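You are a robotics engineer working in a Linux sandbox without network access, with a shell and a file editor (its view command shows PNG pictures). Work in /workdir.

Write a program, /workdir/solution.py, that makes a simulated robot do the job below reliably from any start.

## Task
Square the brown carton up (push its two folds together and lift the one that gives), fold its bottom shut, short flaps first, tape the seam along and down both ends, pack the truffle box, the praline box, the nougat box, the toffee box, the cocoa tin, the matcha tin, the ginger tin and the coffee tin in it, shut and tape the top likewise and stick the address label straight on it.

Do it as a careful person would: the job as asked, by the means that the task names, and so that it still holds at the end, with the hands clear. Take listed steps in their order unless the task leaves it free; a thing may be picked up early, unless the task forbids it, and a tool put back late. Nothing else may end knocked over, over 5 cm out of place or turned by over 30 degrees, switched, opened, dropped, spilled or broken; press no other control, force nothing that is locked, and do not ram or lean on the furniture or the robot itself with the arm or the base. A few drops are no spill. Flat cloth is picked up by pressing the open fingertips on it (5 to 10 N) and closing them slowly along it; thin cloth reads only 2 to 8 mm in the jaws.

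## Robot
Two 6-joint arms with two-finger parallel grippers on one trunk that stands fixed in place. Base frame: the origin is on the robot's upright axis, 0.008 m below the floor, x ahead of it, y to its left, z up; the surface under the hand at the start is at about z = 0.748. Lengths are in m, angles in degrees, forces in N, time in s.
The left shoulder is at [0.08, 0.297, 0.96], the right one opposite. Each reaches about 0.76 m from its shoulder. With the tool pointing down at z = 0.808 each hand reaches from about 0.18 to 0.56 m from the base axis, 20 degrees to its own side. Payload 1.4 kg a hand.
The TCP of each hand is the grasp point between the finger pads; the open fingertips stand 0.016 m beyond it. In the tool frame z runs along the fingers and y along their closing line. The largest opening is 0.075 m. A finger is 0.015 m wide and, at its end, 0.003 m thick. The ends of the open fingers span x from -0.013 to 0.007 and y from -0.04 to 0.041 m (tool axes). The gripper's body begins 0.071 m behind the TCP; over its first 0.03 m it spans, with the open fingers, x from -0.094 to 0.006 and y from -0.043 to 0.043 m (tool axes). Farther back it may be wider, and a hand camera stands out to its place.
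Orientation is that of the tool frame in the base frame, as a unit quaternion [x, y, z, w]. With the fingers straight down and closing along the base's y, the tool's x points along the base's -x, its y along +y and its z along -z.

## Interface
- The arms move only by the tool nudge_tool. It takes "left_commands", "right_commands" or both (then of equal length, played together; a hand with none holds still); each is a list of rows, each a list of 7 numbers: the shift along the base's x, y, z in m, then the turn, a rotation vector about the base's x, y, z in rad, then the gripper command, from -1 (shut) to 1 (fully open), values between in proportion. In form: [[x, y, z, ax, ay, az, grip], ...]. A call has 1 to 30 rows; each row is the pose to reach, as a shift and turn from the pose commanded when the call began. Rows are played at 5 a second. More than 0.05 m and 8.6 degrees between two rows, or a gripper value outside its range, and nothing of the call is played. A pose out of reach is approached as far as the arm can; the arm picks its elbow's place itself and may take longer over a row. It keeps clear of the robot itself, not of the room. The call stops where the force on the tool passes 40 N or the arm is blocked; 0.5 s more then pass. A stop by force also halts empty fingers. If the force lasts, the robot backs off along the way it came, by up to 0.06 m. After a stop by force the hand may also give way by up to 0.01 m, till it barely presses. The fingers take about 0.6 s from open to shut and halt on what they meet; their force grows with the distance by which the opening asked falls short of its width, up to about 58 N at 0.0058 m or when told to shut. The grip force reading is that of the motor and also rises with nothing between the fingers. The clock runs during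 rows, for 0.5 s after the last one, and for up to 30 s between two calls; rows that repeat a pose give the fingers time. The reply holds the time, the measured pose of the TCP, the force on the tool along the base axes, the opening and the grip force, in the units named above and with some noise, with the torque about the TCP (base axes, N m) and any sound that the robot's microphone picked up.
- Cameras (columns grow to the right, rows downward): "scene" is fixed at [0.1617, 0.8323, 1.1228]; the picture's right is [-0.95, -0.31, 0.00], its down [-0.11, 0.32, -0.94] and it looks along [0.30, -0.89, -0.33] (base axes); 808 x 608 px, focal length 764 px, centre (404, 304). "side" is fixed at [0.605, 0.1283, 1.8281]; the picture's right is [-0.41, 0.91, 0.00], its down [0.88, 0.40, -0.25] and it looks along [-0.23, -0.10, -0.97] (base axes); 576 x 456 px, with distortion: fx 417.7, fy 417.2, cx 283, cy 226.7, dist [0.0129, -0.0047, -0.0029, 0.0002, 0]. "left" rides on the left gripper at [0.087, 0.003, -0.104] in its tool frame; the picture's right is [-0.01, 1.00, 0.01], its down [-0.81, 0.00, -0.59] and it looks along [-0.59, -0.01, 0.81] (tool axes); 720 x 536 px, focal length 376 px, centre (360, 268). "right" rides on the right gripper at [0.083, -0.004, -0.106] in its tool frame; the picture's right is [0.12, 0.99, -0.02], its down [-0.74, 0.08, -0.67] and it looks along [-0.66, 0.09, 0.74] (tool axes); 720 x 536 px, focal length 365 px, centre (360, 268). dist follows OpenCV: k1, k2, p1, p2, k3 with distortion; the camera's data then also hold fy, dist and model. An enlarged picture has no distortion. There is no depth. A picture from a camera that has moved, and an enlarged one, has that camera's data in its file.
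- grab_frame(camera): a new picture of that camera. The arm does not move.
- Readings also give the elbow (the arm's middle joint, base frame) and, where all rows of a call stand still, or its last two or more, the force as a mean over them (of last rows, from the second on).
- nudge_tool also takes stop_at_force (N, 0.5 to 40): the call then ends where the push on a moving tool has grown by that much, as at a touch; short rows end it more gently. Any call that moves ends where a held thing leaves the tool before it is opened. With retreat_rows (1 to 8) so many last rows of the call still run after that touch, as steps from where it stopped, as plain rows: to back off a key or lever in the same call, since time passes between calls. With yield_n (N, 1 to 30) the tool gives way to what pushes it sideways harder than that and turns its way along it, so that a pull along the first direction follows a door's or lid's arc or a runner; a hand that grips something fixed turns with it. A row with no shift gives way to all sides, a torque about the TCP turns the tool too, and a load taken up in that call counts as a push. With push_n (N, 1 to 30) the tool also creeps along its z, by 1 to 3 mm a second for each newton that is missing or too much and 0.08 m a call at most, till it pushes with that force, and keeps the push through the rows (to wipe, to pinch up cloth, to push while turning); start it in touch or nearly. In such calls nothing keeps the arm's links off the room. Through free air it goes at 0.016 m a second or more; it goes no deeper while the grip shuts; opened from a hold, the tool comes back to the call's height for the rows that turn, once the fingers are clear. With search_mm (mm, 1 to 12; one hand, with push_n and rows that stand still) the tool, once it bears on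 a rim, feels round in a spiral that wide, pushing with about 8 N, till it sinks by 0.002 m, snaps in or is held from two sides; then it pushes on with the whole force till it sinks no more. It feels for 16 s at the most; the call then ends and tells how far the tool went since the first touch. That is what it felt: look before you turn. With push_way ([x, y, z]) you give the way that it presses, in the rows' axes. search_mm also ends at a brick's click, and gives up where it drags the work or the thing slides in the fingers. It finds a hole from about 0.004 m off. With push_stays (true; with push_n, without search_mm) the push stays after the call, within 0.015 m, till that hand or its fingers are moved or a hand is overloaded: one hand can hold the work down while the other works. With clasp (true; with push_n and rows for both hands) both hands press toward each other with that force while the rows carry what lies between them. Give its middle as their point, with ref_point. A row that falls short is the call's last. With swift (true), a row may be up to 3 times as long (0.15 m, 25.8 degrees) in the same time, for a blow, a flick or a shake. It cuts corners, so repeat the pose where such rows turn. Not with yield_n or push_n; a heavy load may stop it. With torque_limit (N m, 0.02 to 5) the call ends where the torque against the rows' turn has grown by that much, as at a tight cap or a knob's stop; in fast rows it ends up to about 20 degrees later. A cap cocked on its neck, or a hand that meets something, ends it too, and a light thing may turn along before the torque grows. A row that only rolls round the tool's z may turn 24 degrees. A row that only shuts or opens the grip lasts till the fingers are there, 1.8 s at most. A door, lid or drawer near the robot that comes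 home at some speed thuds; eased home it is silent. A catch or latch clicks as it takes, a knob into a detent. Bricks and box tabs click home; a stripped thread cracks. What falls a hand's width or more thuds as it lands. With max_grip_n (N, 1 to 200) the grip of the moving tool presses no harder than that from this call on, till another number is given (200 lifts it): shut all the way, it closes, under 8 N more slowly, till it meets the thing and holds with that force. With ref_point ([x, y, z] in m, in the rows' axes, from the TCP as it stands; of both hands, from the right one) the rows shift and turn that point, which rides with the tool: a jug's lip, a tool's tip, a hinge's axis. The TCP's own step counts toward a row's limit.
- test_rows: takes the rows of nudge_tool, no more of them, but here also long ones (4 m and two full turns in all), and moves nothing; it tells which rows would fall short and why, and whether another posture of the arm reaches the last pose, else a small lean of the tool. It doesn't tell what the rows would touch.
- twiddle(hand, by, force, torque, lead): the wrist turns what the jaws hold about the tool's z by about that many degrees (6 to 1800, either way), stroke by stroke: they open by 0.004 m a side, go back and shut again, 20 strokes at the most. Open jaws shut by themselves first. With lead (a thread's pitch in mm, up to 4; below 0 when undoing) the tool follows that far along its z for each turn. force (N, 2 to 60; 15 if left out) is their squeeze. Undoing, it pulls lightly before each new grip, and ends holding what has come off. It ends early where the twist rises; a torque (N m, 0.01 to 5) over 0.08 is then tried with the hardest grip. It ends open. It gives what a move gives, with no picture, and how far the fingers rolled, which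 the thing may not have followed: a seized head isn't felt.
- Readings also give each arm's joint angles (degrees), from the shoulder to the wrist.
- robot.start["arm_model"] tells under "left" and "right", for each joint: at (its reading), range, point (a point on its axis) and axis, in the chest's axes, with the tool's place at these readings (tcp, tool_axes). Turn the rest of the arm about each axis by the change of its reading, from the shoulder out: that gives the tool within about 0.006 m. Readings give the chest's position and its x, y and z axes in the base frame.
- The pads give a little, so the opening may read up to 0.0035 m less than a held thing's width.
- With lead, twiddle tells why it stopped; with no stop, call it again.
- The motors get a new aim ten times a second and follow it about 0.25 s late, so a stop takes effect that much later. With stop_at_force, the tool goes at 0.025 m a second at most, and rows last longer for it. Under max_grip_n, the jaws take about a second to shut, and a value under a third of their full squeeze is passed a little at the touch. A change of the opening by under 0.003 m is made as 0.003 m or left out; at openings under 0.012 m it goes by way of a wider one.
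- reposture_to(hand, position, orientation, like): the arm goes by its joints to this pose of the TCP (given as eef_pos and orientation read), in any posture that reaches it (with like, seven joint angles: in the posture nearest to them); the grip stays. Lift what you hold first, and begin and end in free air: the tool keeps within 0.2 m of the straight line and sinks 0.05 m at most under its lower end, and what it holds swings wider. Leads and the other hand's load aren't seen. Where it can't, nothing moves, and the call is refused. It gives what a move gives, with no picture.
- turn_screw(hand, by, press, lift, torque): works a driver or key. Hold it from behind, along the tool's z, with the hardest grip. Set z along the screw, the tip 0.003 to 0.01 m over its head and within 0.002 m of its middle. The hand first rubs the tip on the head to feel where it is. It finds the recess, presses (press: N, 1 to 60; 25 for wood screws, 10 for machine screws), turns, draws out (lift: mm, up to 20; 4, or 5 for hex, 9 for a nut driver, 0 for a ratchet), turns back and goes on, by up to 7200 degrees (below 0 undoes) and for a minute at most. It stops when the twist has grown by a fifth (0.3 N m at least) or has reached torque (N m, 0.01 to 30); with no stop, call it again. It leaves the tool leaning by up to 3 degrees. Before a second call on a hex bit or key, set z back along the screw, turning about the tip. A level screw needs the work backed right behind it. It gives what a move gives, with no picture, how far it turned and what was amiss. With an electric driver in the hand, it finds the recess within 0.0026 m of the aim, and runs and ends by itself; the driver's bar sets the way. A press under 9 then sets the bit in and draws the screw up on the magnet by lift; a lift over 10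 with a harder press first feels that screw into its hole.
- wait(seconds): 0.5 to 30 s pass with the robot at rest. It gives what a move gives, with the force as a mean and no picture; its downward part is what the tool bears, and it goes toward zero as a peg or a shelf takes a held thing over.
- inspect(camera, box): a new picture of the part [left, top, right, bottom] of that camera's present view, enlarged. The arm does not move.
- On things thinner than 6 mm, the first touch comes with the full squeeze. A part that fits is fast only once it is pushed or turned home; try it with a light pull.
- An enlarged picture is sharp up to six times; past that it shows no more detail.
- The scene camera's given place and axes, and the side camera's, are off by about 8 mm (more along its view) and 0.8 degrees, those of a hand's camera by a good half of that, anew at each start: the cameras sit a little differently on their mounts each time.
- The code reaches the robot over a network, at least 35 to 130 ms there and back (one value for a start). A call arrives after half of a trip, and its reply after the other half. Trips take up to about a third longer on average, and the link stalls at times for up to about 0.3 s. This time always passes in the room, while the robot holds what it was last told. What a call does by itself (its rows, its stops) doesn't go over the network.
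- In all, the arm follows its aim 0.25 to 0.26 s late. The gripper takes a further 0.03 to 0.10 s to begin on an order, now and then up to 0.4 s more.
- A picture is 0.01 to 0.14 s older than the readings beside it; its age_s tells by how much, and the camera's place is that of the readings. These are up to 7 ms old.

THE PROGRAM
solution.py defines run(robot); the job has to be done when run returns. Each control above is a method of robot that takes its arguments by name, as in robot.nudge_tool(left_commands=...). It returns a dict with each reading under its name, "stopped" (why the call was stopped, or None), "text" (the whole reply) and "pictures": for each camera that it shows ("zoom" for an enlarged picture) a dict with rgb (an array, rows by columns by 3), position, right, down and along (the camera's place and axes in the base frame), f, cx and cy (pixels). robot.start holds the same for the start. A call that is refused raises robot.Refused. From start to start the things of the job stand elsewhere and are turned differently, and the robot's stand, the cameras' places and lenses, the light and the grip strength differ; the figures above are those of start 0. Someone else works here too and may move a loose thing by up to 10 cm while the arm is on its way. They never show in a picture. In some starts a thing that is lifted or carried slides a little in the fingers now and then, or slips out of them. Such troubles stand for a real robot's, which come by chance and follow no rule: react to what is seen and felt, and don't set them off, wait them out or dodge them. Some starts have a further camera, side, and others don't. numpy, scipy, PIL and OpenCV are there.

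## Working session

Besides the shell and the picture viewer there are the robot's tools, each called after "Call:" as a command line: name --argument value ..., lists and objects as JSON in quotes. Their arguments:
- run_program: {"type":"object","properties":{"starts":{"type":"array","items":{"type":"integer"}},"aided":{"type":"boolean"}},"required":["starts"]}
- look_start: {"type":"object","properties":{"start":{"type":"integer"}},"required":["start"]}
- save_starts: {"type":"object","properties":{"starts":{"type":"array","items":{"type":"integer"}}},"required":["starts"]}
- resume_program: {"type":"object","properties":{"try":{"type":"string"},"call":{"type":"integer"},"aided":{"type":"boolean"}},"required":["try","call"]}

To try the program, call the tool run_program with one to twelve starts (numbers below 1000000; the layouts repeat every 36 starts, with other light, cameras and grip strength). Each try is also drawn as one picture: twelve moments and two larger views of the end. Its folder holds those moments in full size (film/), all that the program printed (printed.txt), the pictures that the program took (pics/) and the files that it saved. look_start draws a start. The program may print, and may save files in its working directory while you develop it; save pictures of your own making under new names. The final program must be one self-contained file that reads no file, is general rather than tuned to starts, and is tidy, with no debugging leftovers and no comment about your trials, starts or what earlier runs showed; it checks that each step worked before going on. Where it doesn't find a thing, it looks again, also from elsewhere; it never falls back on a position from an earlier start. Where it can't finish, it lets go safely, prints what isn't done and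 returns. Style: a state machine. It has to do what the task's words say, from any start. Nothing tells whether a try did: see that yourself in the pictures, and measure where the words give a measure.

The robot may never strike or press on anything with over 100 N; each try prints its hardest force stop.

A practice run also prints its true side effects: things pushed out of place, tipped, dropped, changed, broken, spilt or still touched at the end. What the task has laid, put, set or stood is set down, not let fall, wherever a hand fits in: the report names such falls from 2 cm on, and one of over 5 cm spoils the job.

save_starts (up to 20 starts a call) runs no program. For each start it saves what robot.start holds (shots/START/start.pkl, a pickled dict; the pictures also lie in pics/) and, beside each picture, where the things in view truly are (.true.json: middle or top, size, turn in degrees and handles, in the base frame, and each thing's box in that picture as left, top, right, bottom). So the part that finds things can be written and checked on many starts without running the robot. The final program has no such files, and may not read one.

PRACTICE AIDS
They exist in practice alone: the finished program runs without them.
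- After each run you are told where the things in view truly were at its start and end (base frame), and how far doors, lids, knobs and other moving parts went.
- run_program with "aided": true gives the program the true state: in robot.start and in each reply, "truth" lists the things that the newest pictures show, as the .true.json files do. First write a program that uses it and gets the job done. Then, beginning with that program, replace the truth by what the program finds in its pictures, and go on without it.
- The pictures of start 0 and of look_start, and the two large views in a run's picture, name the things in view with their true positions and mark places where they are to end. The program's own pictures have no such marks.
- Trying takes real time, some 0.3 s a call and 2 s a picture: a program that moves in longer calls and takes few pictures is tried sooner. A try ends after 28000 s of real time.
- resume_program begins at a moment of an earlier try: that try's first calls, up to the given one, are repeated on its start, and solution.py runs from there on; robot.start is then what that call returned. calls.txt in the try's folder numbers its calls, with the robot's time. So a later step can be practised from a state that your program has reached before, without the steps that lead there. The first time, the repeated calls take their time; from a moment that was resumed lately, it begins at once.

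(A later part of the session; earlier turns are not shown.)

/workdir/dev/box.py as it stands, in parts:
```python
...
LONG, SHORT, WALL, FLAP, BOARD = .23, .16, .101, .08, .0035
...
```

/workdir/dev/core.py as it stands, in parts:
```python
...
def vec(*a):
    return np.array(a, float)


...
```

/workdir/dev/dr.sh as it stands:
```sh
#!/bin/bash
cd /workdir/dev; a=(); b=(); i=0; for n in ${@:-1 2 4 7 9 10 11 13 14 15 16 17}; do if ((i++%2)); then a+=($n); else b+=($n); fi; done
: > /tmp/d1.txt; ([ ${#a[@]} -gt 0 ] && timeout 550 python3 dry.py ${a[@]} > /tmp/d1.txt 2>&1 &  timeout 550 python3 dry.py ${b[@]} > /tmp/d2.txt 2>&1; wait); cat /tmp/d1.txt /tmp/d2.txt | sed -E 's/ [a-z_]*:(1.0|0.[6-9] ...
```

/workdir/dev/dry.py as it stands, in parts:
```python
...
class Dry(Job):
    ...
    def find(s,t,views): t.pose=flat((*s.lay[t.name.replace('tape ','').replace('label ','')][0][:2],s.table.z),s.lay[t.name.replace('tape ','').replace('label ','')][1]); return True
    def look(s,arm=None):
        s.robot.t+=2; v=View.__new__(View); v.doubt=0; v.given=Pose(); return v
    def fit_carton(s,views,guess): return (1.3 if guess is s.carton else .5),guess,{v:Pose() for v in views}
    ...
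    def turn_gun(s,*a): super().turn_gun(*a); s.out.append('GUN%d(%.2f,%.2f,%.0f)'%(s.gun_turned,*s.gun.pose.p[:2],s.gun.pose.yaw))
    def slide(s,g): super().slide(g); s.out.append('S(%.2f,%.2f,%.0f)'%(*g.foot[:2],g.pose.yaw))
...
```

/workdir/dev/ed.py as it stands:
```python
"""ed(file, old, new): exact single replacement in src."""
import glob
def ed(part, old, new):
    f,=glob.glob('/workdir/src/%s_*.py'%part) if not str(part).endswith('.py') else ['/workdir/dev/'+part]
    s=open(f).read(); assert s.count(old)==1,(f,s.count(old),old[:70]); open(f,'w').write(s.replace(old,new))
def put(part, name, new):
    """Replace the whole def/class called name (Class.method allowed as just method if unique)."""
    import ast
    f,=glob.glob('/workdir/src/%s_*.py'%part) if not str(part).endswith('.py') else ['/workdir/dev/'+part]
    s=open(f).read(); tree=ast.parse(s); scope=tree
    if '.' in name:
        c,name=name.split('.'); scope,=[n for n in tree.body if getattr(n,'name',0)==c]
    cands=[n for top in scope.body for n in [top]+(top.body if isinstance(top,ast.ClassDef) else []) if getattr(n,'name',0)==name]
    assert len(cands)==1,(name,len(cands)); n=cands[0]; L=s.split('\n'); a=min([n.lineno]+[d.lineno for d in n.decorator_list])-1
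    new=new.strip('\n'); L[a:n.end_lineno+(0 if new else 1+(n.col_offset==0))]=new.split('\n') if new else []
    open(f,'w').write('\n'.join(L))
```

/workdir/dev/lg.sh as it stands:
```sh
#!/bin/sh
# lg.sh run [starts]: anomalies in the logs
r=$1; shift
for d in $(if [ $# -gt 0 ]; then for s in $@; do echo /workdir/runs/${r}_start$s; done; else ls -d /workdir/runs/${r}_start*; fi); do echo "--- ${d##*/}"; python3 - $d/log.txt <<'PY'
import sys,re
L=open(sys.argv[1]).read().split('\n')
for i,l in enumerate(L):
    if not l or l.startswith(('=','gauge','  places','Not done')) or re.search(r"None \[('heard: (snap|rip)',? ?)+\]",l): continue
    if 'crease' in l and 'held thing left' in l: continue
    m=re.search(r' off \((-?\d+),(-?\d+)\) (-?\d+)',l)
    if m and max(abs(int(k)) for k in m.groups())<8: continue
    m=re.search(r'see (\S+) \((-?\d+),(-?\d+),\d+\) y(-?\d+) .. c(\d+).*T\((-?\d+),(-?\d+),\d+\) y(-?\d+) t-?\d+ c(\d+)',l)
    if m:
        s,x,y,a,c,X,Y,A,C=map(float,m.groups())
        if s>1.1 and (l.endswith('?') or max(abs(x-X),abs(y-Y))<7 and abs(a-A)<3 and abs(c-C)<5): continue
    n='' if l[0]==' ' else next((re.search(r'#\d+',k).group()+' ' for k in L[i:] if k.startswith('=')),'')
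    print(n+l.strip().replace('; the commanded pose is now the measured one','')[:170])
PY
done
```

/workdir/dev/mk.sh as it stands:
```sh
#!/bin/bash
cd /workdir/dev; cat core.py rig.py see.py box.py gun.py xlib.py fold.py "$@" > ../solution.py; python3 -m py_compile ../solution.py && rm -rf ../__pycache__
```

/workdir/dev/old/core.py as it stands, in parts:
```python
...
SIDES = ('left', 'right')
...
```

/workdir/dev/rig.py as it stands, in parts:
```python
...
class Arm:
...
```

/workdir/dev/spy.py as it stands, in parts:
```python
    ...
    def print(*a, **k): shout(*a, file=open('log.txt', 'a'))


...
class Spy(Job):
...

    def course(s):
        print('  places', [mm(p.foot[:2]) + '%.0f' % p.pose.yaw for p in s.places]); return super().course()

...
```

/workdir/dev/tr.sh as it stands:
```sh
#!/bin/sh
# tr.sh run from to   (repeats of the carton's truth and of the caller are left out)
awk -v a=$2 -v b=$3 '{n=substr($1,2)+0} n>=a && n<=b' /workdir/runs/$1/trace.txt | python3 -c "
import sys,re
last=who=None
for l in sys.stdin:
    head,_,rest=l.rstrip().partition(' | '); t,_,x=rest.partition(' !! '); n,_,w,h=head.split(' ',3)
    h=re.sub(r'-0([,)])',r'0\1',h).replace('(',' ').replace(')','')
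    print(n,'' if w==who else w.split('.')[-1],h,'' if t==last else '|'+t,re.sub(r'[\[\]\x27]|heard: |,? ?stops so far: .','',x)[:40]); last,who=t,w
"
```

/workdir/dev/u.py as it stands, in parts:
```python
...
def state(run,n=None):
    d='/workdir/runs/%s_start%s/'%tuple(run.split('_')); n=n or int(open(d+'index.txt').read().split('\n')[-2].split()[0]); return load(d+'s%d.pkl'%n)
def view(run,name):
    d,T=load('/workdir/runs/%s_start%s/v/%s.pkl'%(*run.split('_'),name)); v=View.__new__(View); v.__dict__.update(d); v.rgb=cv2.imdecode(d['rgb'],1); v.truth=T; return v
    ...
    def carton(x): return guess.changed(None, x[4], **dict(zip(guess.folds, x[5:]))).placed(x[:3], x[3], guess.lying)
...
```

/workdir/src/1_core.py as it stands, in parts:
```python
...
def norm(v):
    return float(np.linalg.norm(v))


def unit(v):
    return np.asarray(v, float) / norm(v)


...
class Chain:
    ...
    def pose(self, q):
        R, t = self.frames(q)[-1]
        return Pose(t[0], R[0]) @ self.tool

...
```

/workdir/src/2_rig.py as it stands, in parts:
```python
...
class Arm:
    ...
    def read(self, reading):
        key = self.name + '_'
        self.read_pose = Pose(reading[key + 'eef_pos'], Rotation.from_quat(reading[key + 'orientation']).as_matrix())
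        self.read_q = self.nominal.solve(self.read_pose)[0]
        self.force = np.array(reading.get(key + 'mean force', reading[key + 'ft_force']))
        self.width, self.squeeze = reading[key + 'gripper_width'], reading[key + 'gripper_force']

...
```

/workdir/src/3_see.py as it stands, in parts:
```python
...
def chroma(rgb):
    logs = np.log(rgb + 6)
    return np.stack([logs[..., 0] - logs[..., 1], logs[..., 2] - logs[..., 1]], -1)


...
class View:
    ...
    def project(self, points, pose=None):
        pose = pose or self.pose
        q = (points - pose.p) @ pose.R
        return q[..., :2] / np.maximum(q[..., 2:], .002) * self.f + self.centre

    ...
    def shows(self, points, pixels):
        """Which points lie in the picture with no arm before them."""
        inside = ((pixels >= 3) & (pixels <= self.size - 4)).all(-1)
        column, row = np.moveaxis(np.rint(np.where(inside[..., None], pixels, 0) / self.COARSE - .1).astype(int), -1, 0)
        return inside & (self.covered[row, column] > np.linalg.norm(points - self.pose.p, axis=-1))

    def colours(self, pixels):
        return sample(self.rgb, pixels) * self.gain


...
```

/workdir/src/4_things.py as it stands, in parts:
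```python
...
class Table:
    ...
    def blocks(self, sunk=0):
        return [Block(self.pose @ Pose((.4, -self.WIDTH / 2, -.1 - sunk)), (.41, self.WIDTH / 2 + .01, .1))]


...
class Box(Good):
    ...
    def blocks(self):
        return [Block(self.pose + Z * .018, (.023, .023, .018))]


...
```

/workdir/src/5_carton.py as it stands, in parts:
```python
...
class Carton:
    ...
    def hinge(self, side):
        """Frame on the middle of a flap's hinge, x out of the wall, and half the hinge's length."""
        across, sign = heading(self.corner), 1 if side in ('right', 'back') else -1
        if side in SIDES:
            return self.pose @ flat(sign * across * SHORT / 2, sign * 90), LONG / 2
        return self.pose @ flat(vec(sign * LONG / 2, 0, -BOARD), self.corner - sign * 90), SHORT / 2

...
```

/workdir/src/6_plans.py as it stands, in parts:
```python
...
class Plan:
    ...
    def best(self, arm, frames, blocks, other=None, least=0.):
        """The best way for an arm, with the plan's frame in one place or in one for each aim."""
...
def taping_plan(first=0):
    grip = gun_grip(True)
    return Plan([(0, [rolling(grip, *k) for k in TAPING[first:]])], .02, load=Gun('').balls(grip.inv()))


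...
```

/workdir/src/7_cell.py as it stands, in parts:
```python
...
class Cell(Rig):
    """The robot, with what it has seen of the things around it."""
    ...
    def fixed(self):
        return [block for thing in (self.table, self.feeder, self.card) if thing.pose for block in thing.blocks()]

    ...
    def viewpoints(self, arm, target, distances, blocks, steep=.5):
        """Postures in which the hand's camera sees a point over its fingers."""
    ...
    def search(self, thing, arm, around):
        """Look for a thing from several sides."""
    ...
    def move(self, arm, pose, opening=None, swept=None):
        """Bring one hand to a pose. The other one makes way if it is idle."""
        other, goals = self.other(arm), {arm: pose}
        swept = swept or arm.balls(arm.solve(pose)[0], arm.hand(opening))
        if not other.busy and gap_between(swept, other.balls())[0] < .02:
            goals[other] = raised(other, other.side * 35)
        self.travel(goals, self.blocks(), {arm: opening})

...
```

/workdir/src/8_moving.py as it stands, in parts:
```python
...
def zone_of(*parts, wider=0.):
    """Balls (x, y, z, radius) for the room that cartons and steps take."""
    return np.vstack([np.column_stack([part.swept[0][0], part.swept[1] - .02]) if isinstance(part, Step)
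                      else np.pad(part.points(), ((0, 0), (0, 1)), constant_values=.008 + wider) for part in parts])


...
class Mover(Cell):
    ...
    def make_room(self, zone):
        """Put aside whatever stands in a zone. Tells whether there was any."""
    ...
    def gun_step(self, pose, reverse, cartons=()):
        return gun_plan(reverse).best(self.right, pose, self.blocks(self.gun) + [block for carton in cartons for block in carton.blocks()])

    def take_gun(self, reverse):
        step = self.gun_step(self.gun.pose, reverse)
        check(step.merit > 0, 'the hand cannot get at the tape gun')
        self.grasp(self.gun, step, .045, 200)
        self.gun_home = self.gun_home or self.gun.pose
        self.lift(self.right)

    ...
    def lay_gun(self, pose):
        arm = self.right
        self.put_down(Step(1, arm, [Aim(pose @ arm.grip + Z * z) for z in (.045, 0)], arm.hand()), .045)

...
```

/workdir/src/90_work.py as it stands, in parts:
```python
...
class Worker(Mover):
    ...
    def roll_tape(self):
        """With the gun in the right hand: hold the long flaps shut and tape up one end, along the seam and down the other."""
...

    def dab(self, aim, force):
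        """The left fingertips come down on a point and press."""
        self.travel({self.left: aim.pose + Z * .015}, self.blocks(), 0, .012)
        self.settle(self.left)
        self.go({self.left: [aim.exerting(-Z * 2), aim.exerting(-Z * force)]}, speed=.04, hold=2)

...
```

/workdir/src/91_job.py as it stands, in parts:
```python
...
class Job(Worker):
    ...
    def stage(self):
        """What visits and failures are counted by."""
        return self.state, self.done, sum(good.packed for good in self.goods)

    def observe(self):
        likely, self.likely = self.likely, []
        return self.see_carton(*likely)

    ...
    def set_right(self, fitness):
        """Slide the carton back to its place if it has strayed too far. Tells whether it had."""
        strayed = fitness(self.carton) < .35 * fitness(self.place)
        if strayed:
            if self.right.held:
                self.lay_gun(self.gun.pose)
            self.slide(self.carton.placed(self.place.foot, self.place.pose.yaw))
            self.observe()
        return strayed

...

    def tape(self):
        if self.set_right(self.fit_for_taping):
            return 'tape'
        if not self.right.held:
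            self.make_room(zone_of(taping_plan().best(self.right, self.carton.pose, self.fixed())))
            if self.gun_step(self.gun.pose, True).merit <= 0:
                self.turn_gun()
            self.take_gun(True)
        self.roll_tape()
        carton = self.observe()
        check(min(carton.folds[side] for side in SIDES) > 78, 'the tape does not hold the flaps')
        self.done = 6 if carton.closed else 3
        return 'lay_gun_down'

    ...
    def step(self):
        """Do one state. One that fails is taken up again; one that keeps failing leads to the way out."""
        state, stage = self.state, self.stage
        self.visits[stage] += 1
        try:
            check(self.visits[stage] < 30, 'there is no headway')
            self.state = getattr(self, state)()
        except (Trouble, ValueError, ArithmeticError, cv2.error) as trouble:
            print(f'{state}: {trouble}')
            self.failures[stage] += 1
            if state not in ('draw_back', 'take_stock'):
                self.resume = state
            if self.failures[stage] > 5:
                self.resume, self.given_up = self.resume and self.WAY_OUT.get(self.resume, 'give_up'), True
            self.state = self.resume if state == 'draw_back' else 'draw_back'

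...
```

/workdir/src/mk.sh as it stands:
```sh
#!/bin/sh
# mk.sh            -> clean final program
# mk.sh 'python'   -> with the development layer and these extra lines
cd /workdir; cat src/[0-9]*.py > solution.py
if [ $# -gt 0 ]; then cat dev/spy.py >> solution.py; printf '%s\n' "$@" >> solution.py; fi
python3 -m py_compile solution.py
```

View /tmp/g.png

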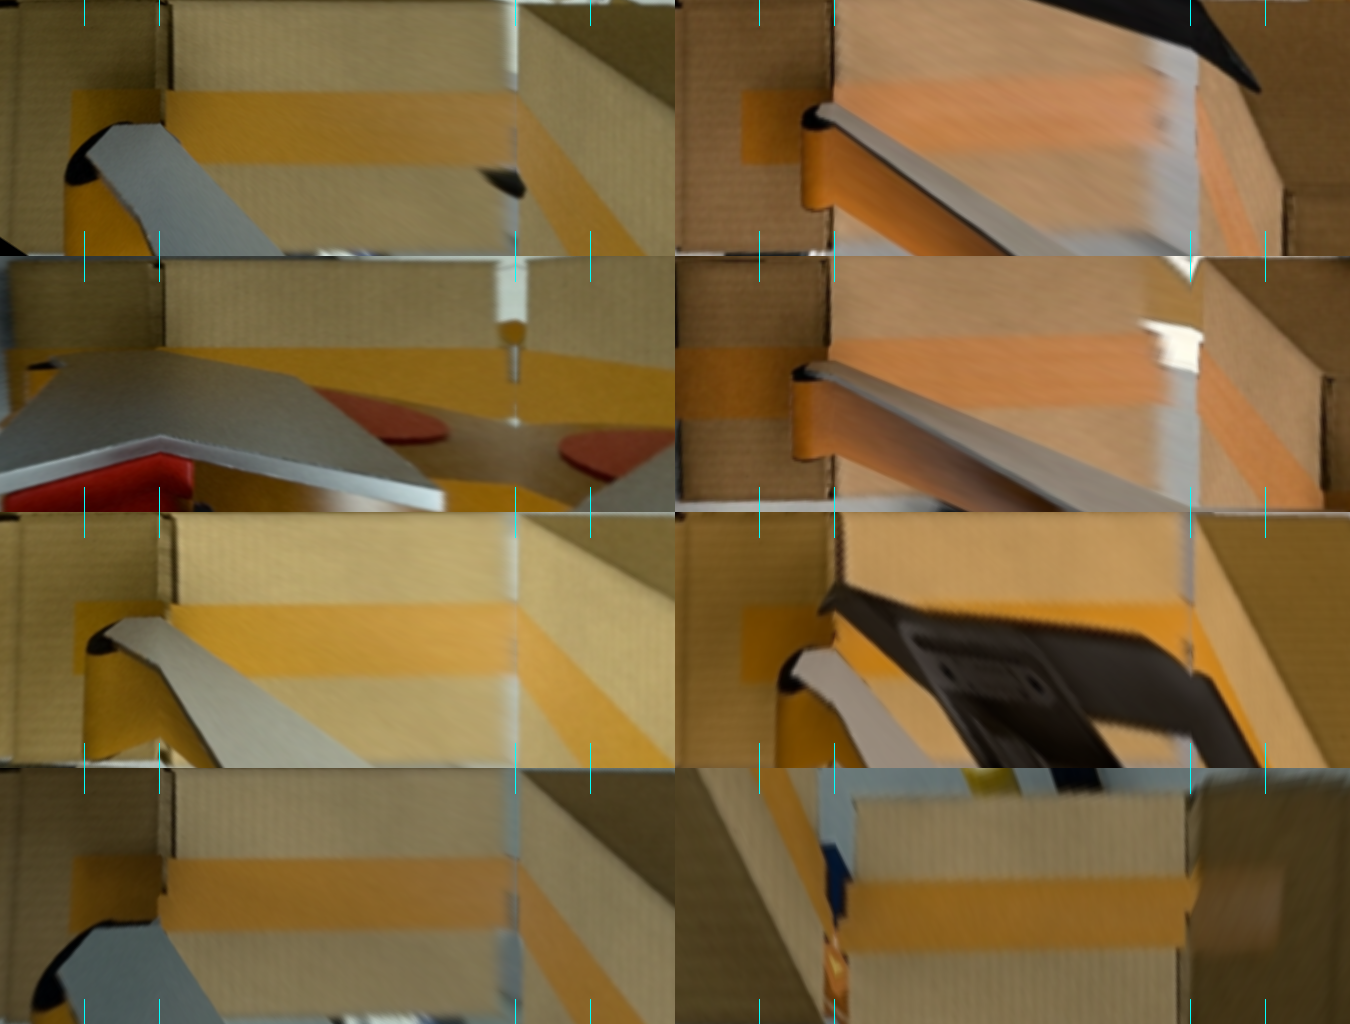

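```bash
cd /workdir/dev; ./q <<'EOF'
from u import *
import re
def contrast(carton, view):
    h=LONG/2+BOARD; out=[]
    for p,n in [((s*h,0,z),X*s) for s in (-1,) for z in (-.04,-.018)]+[((x,0,BOARD),Z) for x in np.linspace(-.09,.09,5)]+[((h,0,z),X) for z in (-.018,-.04)]:
        P=carton.pose@(vec(*p)+np.outer([-.05,-.04,.04,.05,-.013,-.008,.008,.013],Y)); px=view.project(P)
        c=unit(view.pose.p-P[0])@carton.pose.R@n
        if c<.15 or not view.shows(P,px).all(): out.append('  -  '); continue
        b=chroma(view.colours(px)*170)[:,1]; out.append('%.2f '%(np.median(b[:4])-np.median(b[4:]))+('*' if c<.35 else ''))
    return ' '.join(out)
for run in ('073_0','073_2','073_7','073_15'):
    L=open('/workdir/runs/%s_start%s/log.txt'%tuple(run.split('_'))).read()
    for pat in ('= fold -> tape #(\d+)','= turn_over -> turn_over #(\d+)','= label -> \w+ #(\d+)'):
        m=re.search(pat,L)
        if m:
            j=state(run,int(m[1])); c=j.carton
            if 'turn' in pat:
                c=state(run,int(re.search('= gather -> turn_over #(\d+)',L)[1])).carton; 
                for v in j.views: v.arm=None
                c=Cell.fit_carton(j,j.views,c)[1]
            for v in j.views: print(run,pat[2:7],v.name,contrast(c,v))
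EOF
```

```text
073_0 fold  352l 0.02  0.04  -0.56  -0.36  -0.18  -0.36  -0.41 *   -     -  
073_0 fold  353r   -     -   0.01  0.00  0.01  -0.01  -0.01    -     -  
073_0 fold  354s 0.03  -0.02  -0.25 * -0.32 * 0.09 * -0.21 * 0.00 *   -     -  
073_0 turn_ 429l 1.76  1.97  1.07  0.82 * 0.57 * 0.37 * 0.19 *   -     -  
073_0 turn_ 430r   -     -     -   0.92  0.63  0.58    -     -     -  
073_0 turn_ 431s 1.13  1.07  0.24 * 0.18 * 0.08 *   -     -     -     -  
073_0 label 953l 1.10  1.71  1.23  0.47  0.45  0.48  0.71    -     -  
073_0 label 954r   -     -     -   0.62  0.63  0.84  0.72    -     -  
073_0 label 955s 0.92  1.03  0.29 * 0.10 * 0.08 * 0.12 * 0.10 *   -     -  
073_2 fold  269l 0.01  0.03  -0.73  -0.41  0.00  0.01  0.02 *   -     -  
073_2 fold  270r   -     -   0.01  0.01  0.01  -0.00    -     -     -  
073_2 fold  271s 0.05  0.02    -     -     -     -     -     -     -  
073_2 turn_ 405l 1.74  1.81  0.80  0.65  0.48 * 0.30 * 0.22 *   -     -  
073_2 turn_ 406r   -     -     -   1.01  0.96  0.85  0.70    -     -  
073_2 turn_ 407s 1.97  1.97    -     -     -     -     -     -     -  
073_7 fold  285l -0.01 * -0.02 * -0.35  -0.02  -0.00 * 0.00 * 0.01 *   -     -  
073_7 fold  286r   -     -   0.01  -0.02  -0.01  0.00  -0.03    -     -  
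073_7 fold  287s   -     -   0.01  0.00  0.00  0.02  -0.16  0.02 * -0.01 *
073_7 turn_ 391l 1.14  1.21  0.74  0.63  0.57  0.45 * 0.35 *   -     -  
073_7 turn_ 392r   -     -   0.78  0.65  0.65  0.61  0.57    -     -  
073_7 turn_ 393s   -     -     -   0.58  0.56  0.51  0.55  -0.04 * -0.17 *
073_15 fold  260l 0.03  0.04  -0.59  -0.62  -0.69  -0.39  -0.56    -     -  
073_15 fold  261r   -     -   -0.01  0.01  0.01  -0.00  -0.00    -     -  
073_15 fold  262s   -     -   0.01    -     -   0.00  -0.01  0.01 * 0.00 */tmp/last_q.py:13: SyntaxWarning: invalid escape sequence '\d'
  for pat in ('= fold -> tape #(\d+)','= turn_over -> turn_over #(\d+)','= label -> \w+ #(\d+)'):
/tmp/last_q.py:13: SyntaxWarning: invalid escape sequence '\d'
  for pat in ('= fold -> tape #(\d+)','= turn_over -> turn_over #(\d+)','= label -> \w+ #(\d+)'):
/tmp/last_q.py:13: SyntaxWarning: invalid escape sequence '\w'
  for pat in ('= fold -> tape #(\d+)','= turn_over -> turn_over #(\d+)','= label -> \w+ #(\d+)'):
/tmp/last_q.py:18: SyntaxWarning: invalid escape sequence '\d'
  c=state(run,int(re.search('= gather -> turn_over #(\d+)',L)[1])).carton;
```

```bash
cd /workdir/dev; ./q <<'EOF'
from ed import *
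ed(90,'''    def dab(self, aim, force):''','''    def bare_spots(self):
        """At how many places of its course the tape is seen to be missing. The right hand looks round the far end for that."""
        carton, arm, end = self.carton, self.right, self.carton.hinge('right')[0]
        q = max(self.viewpoints(arm, end.p, (.3,), self.blocks()),
                key=lambda q: arm.chain.pose(q) @ self.mounts[arm].p @ end.R[:, 0] - .04 * norm(q - arm.q))
        self.move(arm, arm.chain.pose(q), Arm.FULL)
        views, bare = [view for view in self.views if view.arm] + [self.look(arm)], 0
        for point, normal in [(vec(x, 0, BOARD), Z) for x in np.linspace(-.09, .09, 5)] + [
                (vec(side * (LONG / 2 + BOARD), 0, z), X * side) for side in (1, -1) for z in (-.018, -.036)]:
            points, contrasts = carton.pose @ (point + np.outer((-.05, -.04, .04, .05, -.012, -.006, .006, .012), Y)), []
            for view in views:
                pixels = view.project(points)
                if unit(view.pose.p - points[-1]) @ carton.pose.R @ normal > .35 and view.shows(points, pixels).all():
                    blueness = chroma(view.colours(pixels) * 170)[:, 1]
                    contrasts.append(np.median(blueness[:4]) - np.median(blueness[4:]))
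            bare += max(contrasts, default=1) < .18
        return bare

    def dab(self, aim, force):''')
put(91,'tape','''
    def tape(self):
        if self.set_right(self.fit_for_taping):
            return 'tape'
        self.make_room(zone_of(taping_plan().best(self.right, self.carton.pose, self.fixed())))
        if self.gun_step(self.gun.pose, True).merit <= 0:
            self.turn_gun()
        self.take_gun(True)
        self.roll_tape()
        return 'check_tape'
''')
put(91,'lay_gun_down','''
    def check_tape(self):
        if self.right.held:
            self.lay_gun(self.gun.pose)
        carton = self.observe()
        if min(carton.folds[side] for side in SIDES) < 78:
            return 'fold'
        if self.bare_spots():
            print('The tape is missing in places.')
            if self.visits[self.stage] < 3 + self.failures[('tape', *self.stage[1:])]:
                return 'tape'
        self.done = 6 if carton.closed else 3
        return 'label' if carton.closed else 'gather'
''')
ed(91,"                self.resume = state\n","                self.resume = 'check_tape' if state == 'tape' else state\n")
ed(91,"""            if self.right.held:
                self.lay_gun(self.gun.pose)
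            self.slide(self.carton.placed""","""            self.slide(self.carton.placed""")
ed('dry.py',"    def look(s","    def bare_spots(s): return 0\n    def look(s")
ed('spy.py',"    def course(s):","""    def bare_spots(s):
        r = super().bare_spots(); print('  #%d bare %d facing %.2f' % (s.n, r, unit(s.right.pose @ s.mounts[s.right].p - s.carton.hinge('right')[0].p) @ s.carton.pose.R[:, 0])); return r

    def course(s):""")
EOF
./dr.sh 1 2; cd ..; src/mk.sh "def UNTIL(job): return sum(job.failures.values())>4 or job.n>1500"
```

```text
2 ok cpu 23 sim 1680 g g g GUN1(.29,-.58,20) square:.3 S(.46,.14,-98) C(.41,.15,-98) C(.45,-.13,-47) g g g g g gather:.4 S(.46,-.13,-77) C(.43,.03,-120) pack:.3 C(.48,-.13,-47) label:.4 S(.49,-.07,-47)
1 ok cpu 22 sim 1578 g GUN1(.37,-.67,28) C(.45,-.13,-47) g g g g S(.46,-.13,-77) C(.43,.05,-120) pack:.3 C(.48,-.13,-47)
```

Call:
run_program --starts '[2,4,10,15]' --aided true

```text
start 2: the program ran to its end; ended at 1571 s after 944 calls; force stops 1, the hardest at 40 N; side effects: order carton back top is still touched; order gun is still touched; picture: runs/076_start2/film.png
truly, at the start (base frame, m): brown carton middle [0.457, 0.132, 0.733], turned -83.0 degrees; truffle box middle [0.674, 0.479, 0.749], turned -23.0 degrees; brown carton inside top [0.413, 0.126, 0.814], turned -83.0 degrees; praline box middle [0.463, 0.288, 0.749], turned -113.0 degrees; nougat box middle [0.532, 0.505, 0.749], turned -26.0 degrees; toffee box middle [0.516, 0.361, 0.749], turned 90.0 degrees; cocoa tin middle [0.671, 0.202, 0.749], turned 92.0 degrees; matcha tin middle [0.431, 0.429, 0.749], turned -12.0 degrees; ginger tin middle [0.613, 0.378, 0.749], turned 166.0 degrees; coffee tin middle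 [0.773, 0.273, 0.749], turned 63.0 degrees; address label middle [0.428, -0.443, 0.806], turned -114.0 degrees; brown carton back bottom flap middle [0.387, -0.038, 0.742], turned to 0.0 degrees (shut 90.0, open 0.0); brown carton front bottom flap middle [0.367, 0.12, 0.733], turned to 0.0 degrees (shut 90.0, open 0.0); brown carton left bottom flap middle [0.366, 0.156, 0.739], turned to 0.0 degrees (shut 90.0, open 0.0); brown carton back wall middle [0.478, -0.026, 0.742], turned to 178.0 degrees (shut 90.0, open 0.0); brown carton left wall middle [0.453, 0.167, 0.739], turned to 2.0 degrees (shut 90.0, open 0.0)
truly, at the end (base frame, m): brown carton middle [0.47, -0.178, 0.783], turned 129.0 degrees; truffle box middle [0.469, -0.138, 0.755], turned 40.0 degrees; brown carton inside top [0.533, -0.127, 0.739], turned 129.0 degrees; praline box middle [0.556, -0.068, 0.755], turned -140.0 degrees; nougat box middle [0.502, -0.178, 0.755], turned -141.0 degrees; toffee box middle [0.593, -0.111, 0.755], turned 40.0 degrees; cocoa tin middle [0.496, -0.147, 0.791], turned -157.0 degrees; matcha tin middle [0.558, -0.099, 0.791], turned -82.0 degrees; ginger tin middle [0.543, -0.142, 0.755], turned 115.0 degrees; coffee tin middle [0.512, -0.103, 0.756], turned -168.0 degrees; address label middle [0.428, -0.443, 0.806], turned -114.0 degrees; brown carton back top flap middle [0.561, -0.096, 0.834], turned to 90.4 degrees (shut 90.0, open 0.0); brown carton right top flap middle [0.484, -0.064, 0.828], turned to 92.4 degrees (shut 90.0, open 0.0); red tape gun middle [0.434, -0.008, 0.979], turned -51.0 degrees; brown carton back wall middle [0.593, -0.07, 0.783], turned to 92.4 degrees (shut 90.0, open 0.0); brown carton right wall middle [0.457, -0.034,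 0.783], turned to 87.6 degrees (shut 90.0, open 0.0)
truly, parts that move: brown carton back bottom flap turns from 90 (shut) to 0 (open) degrees: 0 at the start, -11.5 to 90.3 on the way, 90 at the end; brown carton front bottom flap turns from 90 (shut) to 0 (open) degrees: 0 at the start, 0 to 90.3 on the way, 90 at the end; brown carton left bottom flap turns from 90 (shut) to 0 (open) degrees: 0 at the start, -0.5 to 161.3 on the way, 89.7 at the end; brown carton back wall turns from 90 (shut) to 0 (open) degrees: 178 at the start, 86.3 to 178 on the way, 92.4 at the end; brown carton left wall turns from 90 (shut) to 0 (open) degrees: 2 at the start, 2 to 135 on the way, 87.6 at the end; brown carton back top flap turns from 90 (shut) to 0 (open) degrees: 0 at the start, -15.6 to 90.4 on the way, 90.4 at the end; brown carton right bottom flap turns from 90 (shut) to 0 (open) degrees: -0 at the start, -0.2 to 155.9 on the way, 89.8 at the end; brown carton right wall turns from 90 (shut) to 0 (open) degrees: 2 at the start, 2 to 129 on the way, 87.6 at the end
done 5 {('gather', 3, 0): 1, ('tape', 5, 8): 2, ('check_tape', 5, 8): 1, ('take_stock', 5, 8): 1} 944

start 4: the program ran to its end; ended at 1462 s after 925 calls; force stops 0; side effects: none; picture: runs/076_start4/film.png
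truly, at the start (base frame, m): brown carton middle [0.301, 0.094, 0.746], turned -84.0 degrees; truffle box middle [0.481, 0.352, 0.762], turned -178.0 degrees; brown carton inside top [0.256, 0.089, 0.828], turned -84.0 degrees; praline box middle [0.505, 0.199, 0.762], turned -62.0 degrees; nougat box middle [0.338, 0.275, 0.762], turned -19.0 degrees; toffee box middle [0.587, 0.025, 0.762], turned 1.0 degrees; cocoa tin middle [0.219, 0.486, 0.763], turned -165.0 degrees; matcha tin middle [0.244, 0.326, 0.763], turned 145.0 degrees; ginger tin middle [0.319, 0.452, 0.763], turned -37.0 degrees; coffee tin middle [0.584, 0.222, 0.763], turned 26.0 degrees; address label middle [0.561, -0.49, 0.819], turned -95.0 degrees; brown carton back wall middle [0.318, -0.065, 0.756], turned to 178.0 degrees (shut 90.0, open 0.0); brown carton back bottom flap middle [0.227, -0.075, 0.756], turned to 0.0 degrees (shut 90.0, open 0.0); brown carton right wall middle [0.322, -0.1, 0.749], turned to 2.0 degrees (shut 90.0, open 0.0); brown carton right bottom flap middle [0.235, -0.109, 0.749], turned to -0.0 degrees (shut 90.0, open 0.0); brown carton front bottom flap middle [0.21, 0.084, 0.746], turned to 0.0 degrees (shut 90.0, open 0.0)
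truly, at the end (base frame, m): brown carton middle [0.445, -0.198, 0.797], turned 136.0 degrees; truffle box middle [0.482, -0.193, 0.768], turned 45.0 degrees; brown carton inside top [0.502, -0.139, 0.752], turned 136.0 degrees; praline box middle [0.441, -0.159, 0.769], turned 46.0 degrees; nougat box middle [0.525, -0.086, 0.768], turned 48.0 degrees; toffee box middle [0.576, -0.132, 0.769], turned -134.0 degrees; cocoa tin middle [0.524, -0.152, 0.769], turned 179.0 degrees; matcha tin middle [0.484, -0.124, 0.769], turned -149.0 degrees; coffee tin middle [0.474, -0.172, 0.804], turned 148.0 degrees; address label middle [0.561, -0.49, 0.819], turned -95.0 degrees; brown carton right top flap middle [0.447, -0.088, 0.84], turned to 95.1 degrees (shut 90.0, open 0.0); brown carton right wall middle [0.419, -0.059, 0.797], turned to 90.9 degrees (shut 90.0, open 0.0); label feeder middle [0.594, -0.492, 0.782], turned -95.0 degrees; brown carton back top flap middle [0.532, -0.112, 0.847], turned to 90.3 degrees (shut 90.0, open 0.0); brown carton left top flap middle [0.558, -0.193, 0.844], turned to 90.0 degrees (shut 90.0, open 0.0); brown carton front top flap middle [0.473, -0.169, 0.847], turned to 90.2 degrees (shut 90.0, open 0.0)
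truly, parts that move: brown carton back wall turns from 90 (shut) to 0 (open) degrees: 178 at the start, 85.4 to 178 on the way, 89.1 at the end; brown carton back bottom flap turns from 90 (shut) to 0 (open) degrees: 0 at the start, -18.3 to 90.3 on the way, 90 at the end; brown carton right wall turns from 90 (shut) to 0 (open) degrees: 2 at the start, 2 to 129.4 on the way, 90.9 at the end; brown carton right bottom flap turns from 90 (shut) to 0 (open) degrees: -0 at the start, -0.1 to 152.6 on the way, 89.7 at the end; brown carton front bottom flap turns from 90 (shut) to 0 (open) degrees: 0 at the start, 0 to 90.3 on the way, 90 at the end; brown carton right top flap turns from 90 (shut) to 0 (open) degrees: -0 at the start, -0.2 to 164.8 on the way, 95.1 at the end; brown carton back top flap turns from 90 (shut) to 0 (open) degrees: 0 at the start, -14.8 to 90.3 on the way, 90.3 at the end; brown carton left top flap turns from 90 (shut) to 0 (open) degrees: 0 at the start, -1.5 to 133.2 on the way, 90 at the end
done 6 {('pack', 3, 2): 2, ('label', 6, 8): 3} 925

start 10: the program ran to its end; ended at 1731 s after 1079 calls; force stops 0; side effects: none; picture: runs/076_start10/film.png
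truly, at the start (base frame, m): brown carton middle [0.46, 0.055, 0.749], turned -106.0 degrees; truffle box middle [0.579, 0.232, 0.765], turned -113.0 degrees; brown carton inside top [0.417, 0.067, 0.831], turned -106.0 degrees; praline box middle [0.667, 0.122, 0.765], turned 25.0 degrees; nougat box middle [0.604, 0.381, 0.765], turned 164.0 degrees; toffee box middle [0.453, 0.398, 0.765], turned -33.0 degrees; cocoa tin middle [0.467, 0.235, 0.766], turned 67.0 degrees; matcha tin middle [0.664, 0.214, 0.766], turned 126.0 degrees; ginger tin middle [0.639, -0.02, 0.766], turned 118.0 degrees; coffee tin middle [0.536, 0.469, 0.766], turned -29.0 degrees; address label middle [0.586, -0.502, 0.822], turned -94.0 degrees; brown carton back bottom flap middle [0.328, -0.073, 0.759], turned to 0.0 degrees (shut 90.0, open 0.0); brown carton back wall middle [0.415, -0.099, 0.759], turned to 178.0 degrees (shut 90.0, open 0.0); brown carton front bottom flap middle [0.373, 0.081, 0.749], turned to 0.0 degrees (shut 90.0, open 0.0); brown carton left bottom flap middle [0.386, 0.113, 0.756], turned to 0.0 degrees (shut 90.0, open 0.0); brown carton left wall middle [0.47, 0.089, 0.756], turned to 2.0 degrees (shut 90.0, open 0.0)
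truly, at the end (base frame, m): brown carton middle [0.433, -0.177, 0.8], turned 137.0 degrees; truffle box middle [0.464, -0.173, 0.771], turned -133.0 degrees; brown carton inside top [0.489, -0.118, 0.755], turned 137.0 degrees; praline box middle [0.543, -0.092, 0.771], turned -43.0 degrees; nougat box middle [0.427, -0.137, 0.772], turned -133.0 degrees; toffee box middle [0.506, -0.056, 0.771], turned 48.0 degrees; cocoa tin middle [0.514, -0.085, 0.807], turned 3.0 degrees; matcha tin middle [0.504, -0.132, 0.772], turned 83.0 degrees; ginger tin middle [0.468, -0.099, 0.772], turned -110.0 degrees; coffee tin middle [0.462, -0.151, 0.807], turned -32.0 degrees; address label middle [0.463, -0.148, 0.853], turned 48.0 degrees; brown carton right top flap middle [0.432, -0.062, 0.842], turned to 96.5 degrees (shut 90.0, open 0.0); brown carton front top flap middle [0.461, -0.148, 0.85], turned to 90.5 degrees (shut 90.0, open 0.0); brown carton right wall middle [0.401, -0.036, 0.8], turned to 87.6 degrees (shut 90.0, open 0.0); brown carton back top flap middle [0.512, -0.083, 0.85], turned to 90.4 degrees (shut 90.0, open 0.0); brown carton left top flap middle [0.541, -0.169, 0.839], turned to 100.6 degrees (shut 90.0, open 0.0)
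truly, parts that move: brown carton back bottom flap turns from 90 (shut) to 0 (open) degrees: 0 at the start, -18.2 to 90.3 on the way, 90 at the end; brown carton back wall turns from 90 (shut) to 0 (open) degrees: 178 at the start, 47.8 to 178 on the way, 92.4 at the end; brown carton front bottom flap turns from 90 (shut) to 0 (open) degrees: 0 at the start, 0 to 90.4 on the way, 90 at the end; brown carton left bottom flap turns from 90 (shut) to 0 (open) degrees: 0 at the start, -0.5 to 161.8 on the way, 89.7 at the end; brown carton left wall turns from 90 (shut) to 0 (open) degrees: 2 at the start, 2 to 135 on the way, 87.6 at the end; brown carton back top flap turns from 90 (shut) to 0 (open) degrees: 0 at the start, -16.1 to 90.5 on the way, 90.4 at the end; brown carton right bottom flap turns from 90 (shut) to 0 (open) degrees: -0 at the start, -0.1 to 154.7 on the way, 89.7 at the end; brown carton right wall turns from 90 (shut) to 0 (open) degrees: 2 at the start, 2 to 132.2 on the way, 87.6 at the end
done 7 {('tape', 2, 0): 1, ('tape', 5, 8): 3, ('return_gun', 7, 8): 1} 1079

start 15: the program ran to its end; ended at 678 s after 420 calls; force stops 0; side effects: none; picture: runs/076_start15/film.png
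truly, at the start (base frame, m): brown carton middle [0.489, 0.029, 0.735], turned -80.0 degrees; truffle box middle [0.711, 0.058, 0.752], turned 112.0 degrees; brown carton inside top [0.445, 0.021, 0.817], turned -80.0 degrees; praline box middle [0.601, 0.381, 0.752], turned 154.0 degrees; nougat box middle [0.51, 0.219, 0.752], turned -12.0 degrees; toffee box middle [0.386, 0.269, 0.752], turned -41.0 degrees; cocoa tin middle [0.695, 0.206, 0.752], turned -115.0 degrees; matcha tin middle [0.776, 0.199, 0.752], turned 170.0 degrees; ginger tin middle [0.421, 0.415, 0.752], turned -55.0 degrees; coffee tin middle [0.481, 0.341, 0.752], turned 147.0 degrees; address label middle [0.571, -0.491, 0.809], turned -83.0 degrees; brown carton front bottom flap middle [0.399, 0.013, 0.735], turned to 0.0 degrees (shut 90.0, open 0.0); brown carton left bottom flap middle [0.397, 0.048, 0.742], turned to 0.0 degrees (shut 90.0, open 0.0); brown carton back bottom flap middle [0.428, -0.144, 0.745], turned to 0.0 degrees (shut 90.0, open 0.0); brown carton right bottom flap middle [0.438, -0.178, 0.738], turned to -0.0 degrees (shut 90.0, open 0.0); brown carton left wall middle [0.483, 0.064, 0.742], turned to 2.0 degrees (shut 90.0, open 0.0)
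truly, at the end (base frame, m): brown carton middle [0.418, -0.175, 0.865], turned -47.0 degrees; truffle box middle [0.489, 0.427, 0.752], turned -84.0 degrees; brown carton inside top [0.477, -0.119, 0.91], turned -47.0 degrees; praline box middle [0.341, 0.365, 0.752], turned 89.0 degrees; nougat box middle [0.356, 0.484, 0.752], turned -91.0 degrees; toffee box middle [0.386, 0.269, 0.752], turned -41.0 degrees; cocoa tin middle [0.445, 0.498, 0.752], turned -114.0 degrees; matcha tin middle [0.776, 0.199, 0.752], turned 170.0 degrees; ginger tin middle [0.421, 0.415, 0.752], turned -55.0 degrees; coffee tin middle [0.481, 0.341, 0.752], turned 147.0 degrees; address label middle [0.571, -0.491, 0.809], turned -83.0 degrees; brown carton left bottom flap middle [0.427, -0.067, 0.911], turned to 91.7 degrees (shut 90.0, open 0.0); brown carton front bottom flap middle [0.447, -0.147, 0.916], turned to 90.3 degrees (shut 90.0, open 0.0); brown carton left wall middle [0.4, -0.036, 0.865], turned to 87.6 degrees (shut 90.0, open 0.0); brown carton back bottom flap middle [0.512, -0.096, 0.916], turned to 90.2 degrees (shut 90.0, open 0.0); brown carton right bottom flap middle [0.533, -0.177, 0.91], turned to 92.7 degrees (shut 90.0, open 0.0)
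truly, parts that move: brown carton front bottom flap turns from 90 (shut) to 0 (open) degrees: 0 at the start, -1.7 to 90.3 on the way, 90.3 at the end; brown carton left bottom flap turns from 90 (shut) to 0 (open) degrees: 0 at the start, -1.1 to 156.9 on the way, 91.7 at the end; brown carton back bottom flap turns from 90 (shut) to 0 (open) degrees: 0 at the start, -17.8 to 90.2 on the way, 90.2 at the end; brown carton right bottom flap turns from 90 (shut) to 0 (open) degrees: -0 at the start, -0.6 to 161.1 on the way, 92.7 at the end; brown carton left wall turns from 90 (shut) to 0 (open) degrees: 2 at the start, 2 to 129.4 on the way, 87.6 at the end; brown carton back wall turns from 90 (shut) to 0 (open) degrees: 178 at the start, 86.1 to 178 on the way, 92.4 at the end; brown carton right wall turns from 90 (shut) to 0 (open) degrees: 2 at the start, 2 to 135 on the way, 87.6 at the end; brown carton left top flap turns from 90 (shut) to 0 (open) degrees: 0 at the start, -0.3 to 0 on the way, -0.2 at the end
done 3 {('gather', 3, 0): 5} 420
```

```bash
cd /workdir; dev/lg.sh 076
```

```text
--- 076_start10
#297 tape: the roller left its course
#316 bare 6 facing 0.31
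#316 The tape is missing in places.
#377 bare 0 facing 0.32
!! 876 roll_tape.float_roller out of reach ['right hand out of reach, approached as far as the arm can: row 1 (row 1: the arm would mee']
#884 tape: the roller left its course
#903 bare 1 facing 0.36
#903 The tape is missing in places.
!! 924 lift.back_off stopped in row 6 (right hand): the held thing left the tool ['stopped in row 6 (right hand): the held thing left the tool; the commanded pose is now 
#924 tape: the tape gun slipped from the jaws
#937 bare 1 facing 0.48
#937 The tape is missing in places.
#941 tape: the tape gun has shifted
#953 bare 1 facing 0.49
#953 The tape is missing in places.
#1015 bare 0 facing 0.49
#1022 label feeder off (8,-1) -0
#1079 return_gun: the hand cannot get at the tape gun
--- 076_start15
#277 tape gun off (-9,-2) -2
#334 bare 0 facing 0.45
#359 gather: the cocoa tin was not where it had been
#404 gather: the hand cannot get at the matcha tin
#410 gather: the hand cannot get at the matcha tin
#415 gather: the hand cannot get at the matcha tin
#420 gather: the hand cannot get at the matcha tin
--- 076_start2
not found truffle box
#275 tape gun off (-10,-0) 0
#332 bare 0 facing 0.27
#364 truffle box off (9,-0) -1
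#384 gather: the coffee tin was not where it had been
#459 see 1.07 (444,50,54) y-120 UP c90 f0/1/3/-3 | T(445,53,52) y-118 t90 c88 f-0/-0/1/-3?
#674 see 1.05 (441,54,54) y-119 UP c90 f2/-1/1/-2 | T(442,55,52) y-119 t90 c88 f-0/-0/-1/-2?
#846 tape gun off (-12,-1) -0
!! 876 roll_tape.press_roller out of reach ['right hand out of reach, approached as far as the arm can: row 2 (row 2: the arm would mee', 'heard: rip']
#876 tape: the roller left its course
!! 884 put_down.travel stopped in row 22 (right hand): the force on the tool passed its limit at 40 N (the readings are from after the stop) ['heard: snap, rip', 'stopped
#884 check_tape: an arm was stopped on its way: stopped in row 22 (right hand): the force on the tool passed its limit at 40 N (the readings are from after the stop)
!! 887 see_carton.travel out of reach ['left hand out of reach, approached as far as the arm can: row 2 (row 2: the arm is stretch']
#887 take_stock: an arm was stopped on its way: out of reach
#908 bare 2 facing 0.43
#908 The tape is missing in places.
#913 tape gun off (-10,0) -1
!! 944 roll_tape.press_roller out of reach ['right hand out of reach, approached as far as the arm can: row 2 (row 2: the arm would mee', 'heard: rip']
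#944 tape: the roller left its course
--- 076_start4
#348 bare 0 facing 0.33
#444 praline box off (8,2) -1
!! 478 enter.travel stopped in row 7 (left hand): the held thing left the tool ['stopped in row 7 (left hand): the held thing left the tool; the commanded pose is now the
#478 pack: an arm was stopped on its way: stopped in row 7 (left hand): the held thing left the tool
#494 pack: the toffee box was not where it had been
#873 bare 0 facing 0.21
#886 label: the label feeder was not where it had been
#906 label: the label feeder was not where it had been
#925 label: the label feeder was not where it had been
```

```bash
cd /workdir; grep -h "out of reach" runs/076_start{2,10}/trace.txt | cut -c1-420; dev/tr.sh 076_start10 283 298 | cut -c1-150; echo; dev/tr.sh 076_start2 854 887 | cut -c1-150
```

```text
#876 1446s roll_tape.press_roller r(426,37,270) e(-0,-0,-0) F(-0,-2,-2) w22 l(549,-60,107) e(-0,-0,-0) F(-0,-0,17) w0 | T(529,-125,52) y-50 t90 c88 f96/92/90/90? !! out of reach ['right hand out of reach, approached as far as the arm can: row 2 (row 2: the arm would meet the other arm; short by 0.014 m and 2.0 degrees)', 'heard: rip']
#887 1464s see_carton.travel l(697,-81,414) e(-0,-0,-0) F(-1,1,0) w75 | T(529,-125,52) y-50 t90 c88 f96/92/90/90? !! out of reach ['left hand out of reach, approached as far as the arm can: row 2 (row 2: the arm is stretched; short by 0.022 m and 5.0 degrees)']
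#944 1571s roll_tape.press_roller r(419,41,266) e(-0,-0,-0) F(-0,-1,2) w22 l(548,-63,107) e(-0,-0,-0) F(-1,-0,17) w0 | T(529,-125,52) y-50 t90 c88 f96/92/90/90? !! out of reach ['right hand out of reach, approached as far as the arm can: row 2 (row 2: the arm would meet the other arm; short by 0.006 m and 1.0 degrees)', 'heard: rip']
#876 1382s roll_tape.float_roller r(378,70,257) e(-0,-0,-0) F(0,-1,-1) w22 l(531,-47,103) e(-0,-0,-0) F(1,0,15) w0 | T(507,-117,53) y-50 t90 c88 f101/97/90/90? !! out of reach ['right hand out of reach, approached as far as the arm can: row 1 (row 1: the arm would meet the other arm; short by 0.003 m and 1.0 degrees)']
#283 shut_flaps l 392,-83,180 e -3,2,-5 F 0,-1,13 w49 |T(452,-137,132) y-43 t90 c88 f95/91/90/90? 
#286 float_roller r 553,-231,122 e 0,0,-1 F 4,-1,-2 w22 l 392,-83,180 e -3,2,-5 F 0,0,14 w49  
#287 press_roller r 544,-224,123 e -4,3,0 F 6,-5,-3 w22 l 393,-83,181 e -2,1,-4 F -1,1,13 w49  
#288  r 544,-225,136 e -5,2,-3 F 2,-4,-5 w22 l 394,-83,181 e -2,2,-4 F -1,1,13 w49   rip
#289  r 544,-224,159 e -5,3,3 F 0,-3,-6 w22 l 394,-83,181 e -2,2,-4 F -1,1,14 w49   rip
#290  r 543,-224,175 e -5,3,2 F 2,-2,-7 w22 l 394,-83,181 e -2,2,-4 F 0,1,13 w49   rip
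#291 float_roller r 539,-210,203 e 10,-1,3 F 2,-2,-2 w22 l 392,-83,180 e -3,2,-5 F -1,1,12 w50  
#292  r 528,-208,203 e -1,2,3 F 8,-3,1 w22  
#293  r 528,-207,203 e -1,2,3 F 3,-2,-1 w22  
#294  r 529,-207,203 e 0,2,3 F 2,-1,-1 w22  
#295  r 529,-207,203 e -1,2,3 F 0,0,-1 w22  
#296 press_roller r 530,-208,201 e 0,1,5 F 0,0,4 w22 l 392,-83,180 e -3,2,-5 F -1,1,12 w50   rip
#297  r 518,-192,201 e 21,-12,5 F 2,-2,6 w22 l 392,-83,180 e -3,2,-5 F -1,1,12 w50   rip
#298 draw_back l 403,-86,189 e 5,3,4 F -2,3,0 w70 r 540,-197,391 e 0,0,3 F -4,0,-7 w22 |T(450,-138,132) y-43 t90 c88 f95/91/90/90? 

#854 settle l 484,-76,186 e 1,-1,-1 F 1,0,0 w75 |T(529,-125,52) y-50 t90 c88 f96/92/44/46? 
#857 shut_flaps l 474,-70,102 e -5,-3,-5 F -2,1,12 w52 |T(529,-125,52) y-50 t90 c88 f96/92/90/90? 
#860 float_roller r 615,-236,45 e 1,-2,-2 F 4,-1,-3 w22 l 474,-71,102 e -5,-4,-5 F -2,1,13 w49  
#861  r 615,-233,47 e 1,0,0 F 3,-1,-6 w22  
#862 press_roller r 604,-223,48 e -7,6,1 F 3,-4,-5 w22 l 474,-72,103 e -5,-5,-4 F -3,2,13 w49   rip
#863  r 605,-223,58 e -6,7,-5 F 3,-4,-6 w22 l 474,-72,103 e -5,-5,-4 F -3,4,13 w49   snap, rip
#864  r 605,-222,78 e -6,7,-2 F 2,-4,-6 w22 l 474,-72,103 e -5,-5,-4 F -3,2,14 w49   rip
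#865  r 605,-222,95 e -6,7,-1 F 4,-4,-4 w22 l 474,-72,103 e -5,-5,-4 F -2,2,13 w49   rip
#866 float_roller r 595,-209,126 e 0,1,2 F 4,-1,-3 w22 l 474,-71,102 e -6,-3,-5 F -1,2,13 w49  
#867 press_roller r 591,-212,118 e -4,-2,-2 F 2,-1,1 w22 l 474,-71,102 e -6,-3,-5 F -1,0,12 w49   rip
#868  r 569,-178,117 e 2,-2,-2 F 2,0,2 w22 l 474,-71,102 e -6,-3,-5 F -2,0,12 w49   rip
#869 back_off l 479,-72,131 e -1,-5,-6 F -3,1,-2 w49  
#870 travel l 550,-63,135 e -1,2,3 F -7,2,0 w0  
#871 settle l 551,-64,130 e -1,1,-2 F -2,1,0 w0  
#872 dab l 546,-54,98 e -4,6,-10 F -1,0,17 w0  
#873 press_roller r 527,-131,118 e -2,-2,-2 F 3,1,2 w22 l 547,-55,98 e -3,5,-10 F 0,0,17 w0   rip, rip
#874  r 494,-90,117 e -4,0,-2 F 5,1,1 w22 l 547,-55,98 e -3,5,-10 F -1,0,17 w0   rip, rip
#875  r 476,-65,116 e -3,2,-3 F 0,-2,1 w22 l 547,-55,98 e -3,5,-10 F 1,0,18 w0   rip
#876  r 426,37,270 e 0,0,0 F 0,-2,-2 w22 l 549,-60,107 e 0,0,0 F 0,0,17 w0  out of reach right hand out of reach, ap
#879 draw_back l 552,-64,116 e 4,-4,10 F -1,0,1 w20 r 427,36,272 e 1,-2,2 F 0,0,-4 w22  
#880  l 545,-44,229 e -1,-1,-6 F -1,1,-3 w20  
#881 travel l 486,38,271 e 50,-15,31 F 8,-2,6 w75   rip
#884 travel r 511,-35,284 e 0,0,0 F -4,-4,-3 w22  stopped in row 22 (right hand): the forc
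#886 draw_back l 664,-65,393 e 101,-50,68 F -6,4,-3 w75 r 509,-33,287 e -2,3,3 F -1,-1,-4 w22  
#887 travel l 697,-81,414 e 0,0,0 F -1,1,0 w75  out of reach left hand out of reach, app
```

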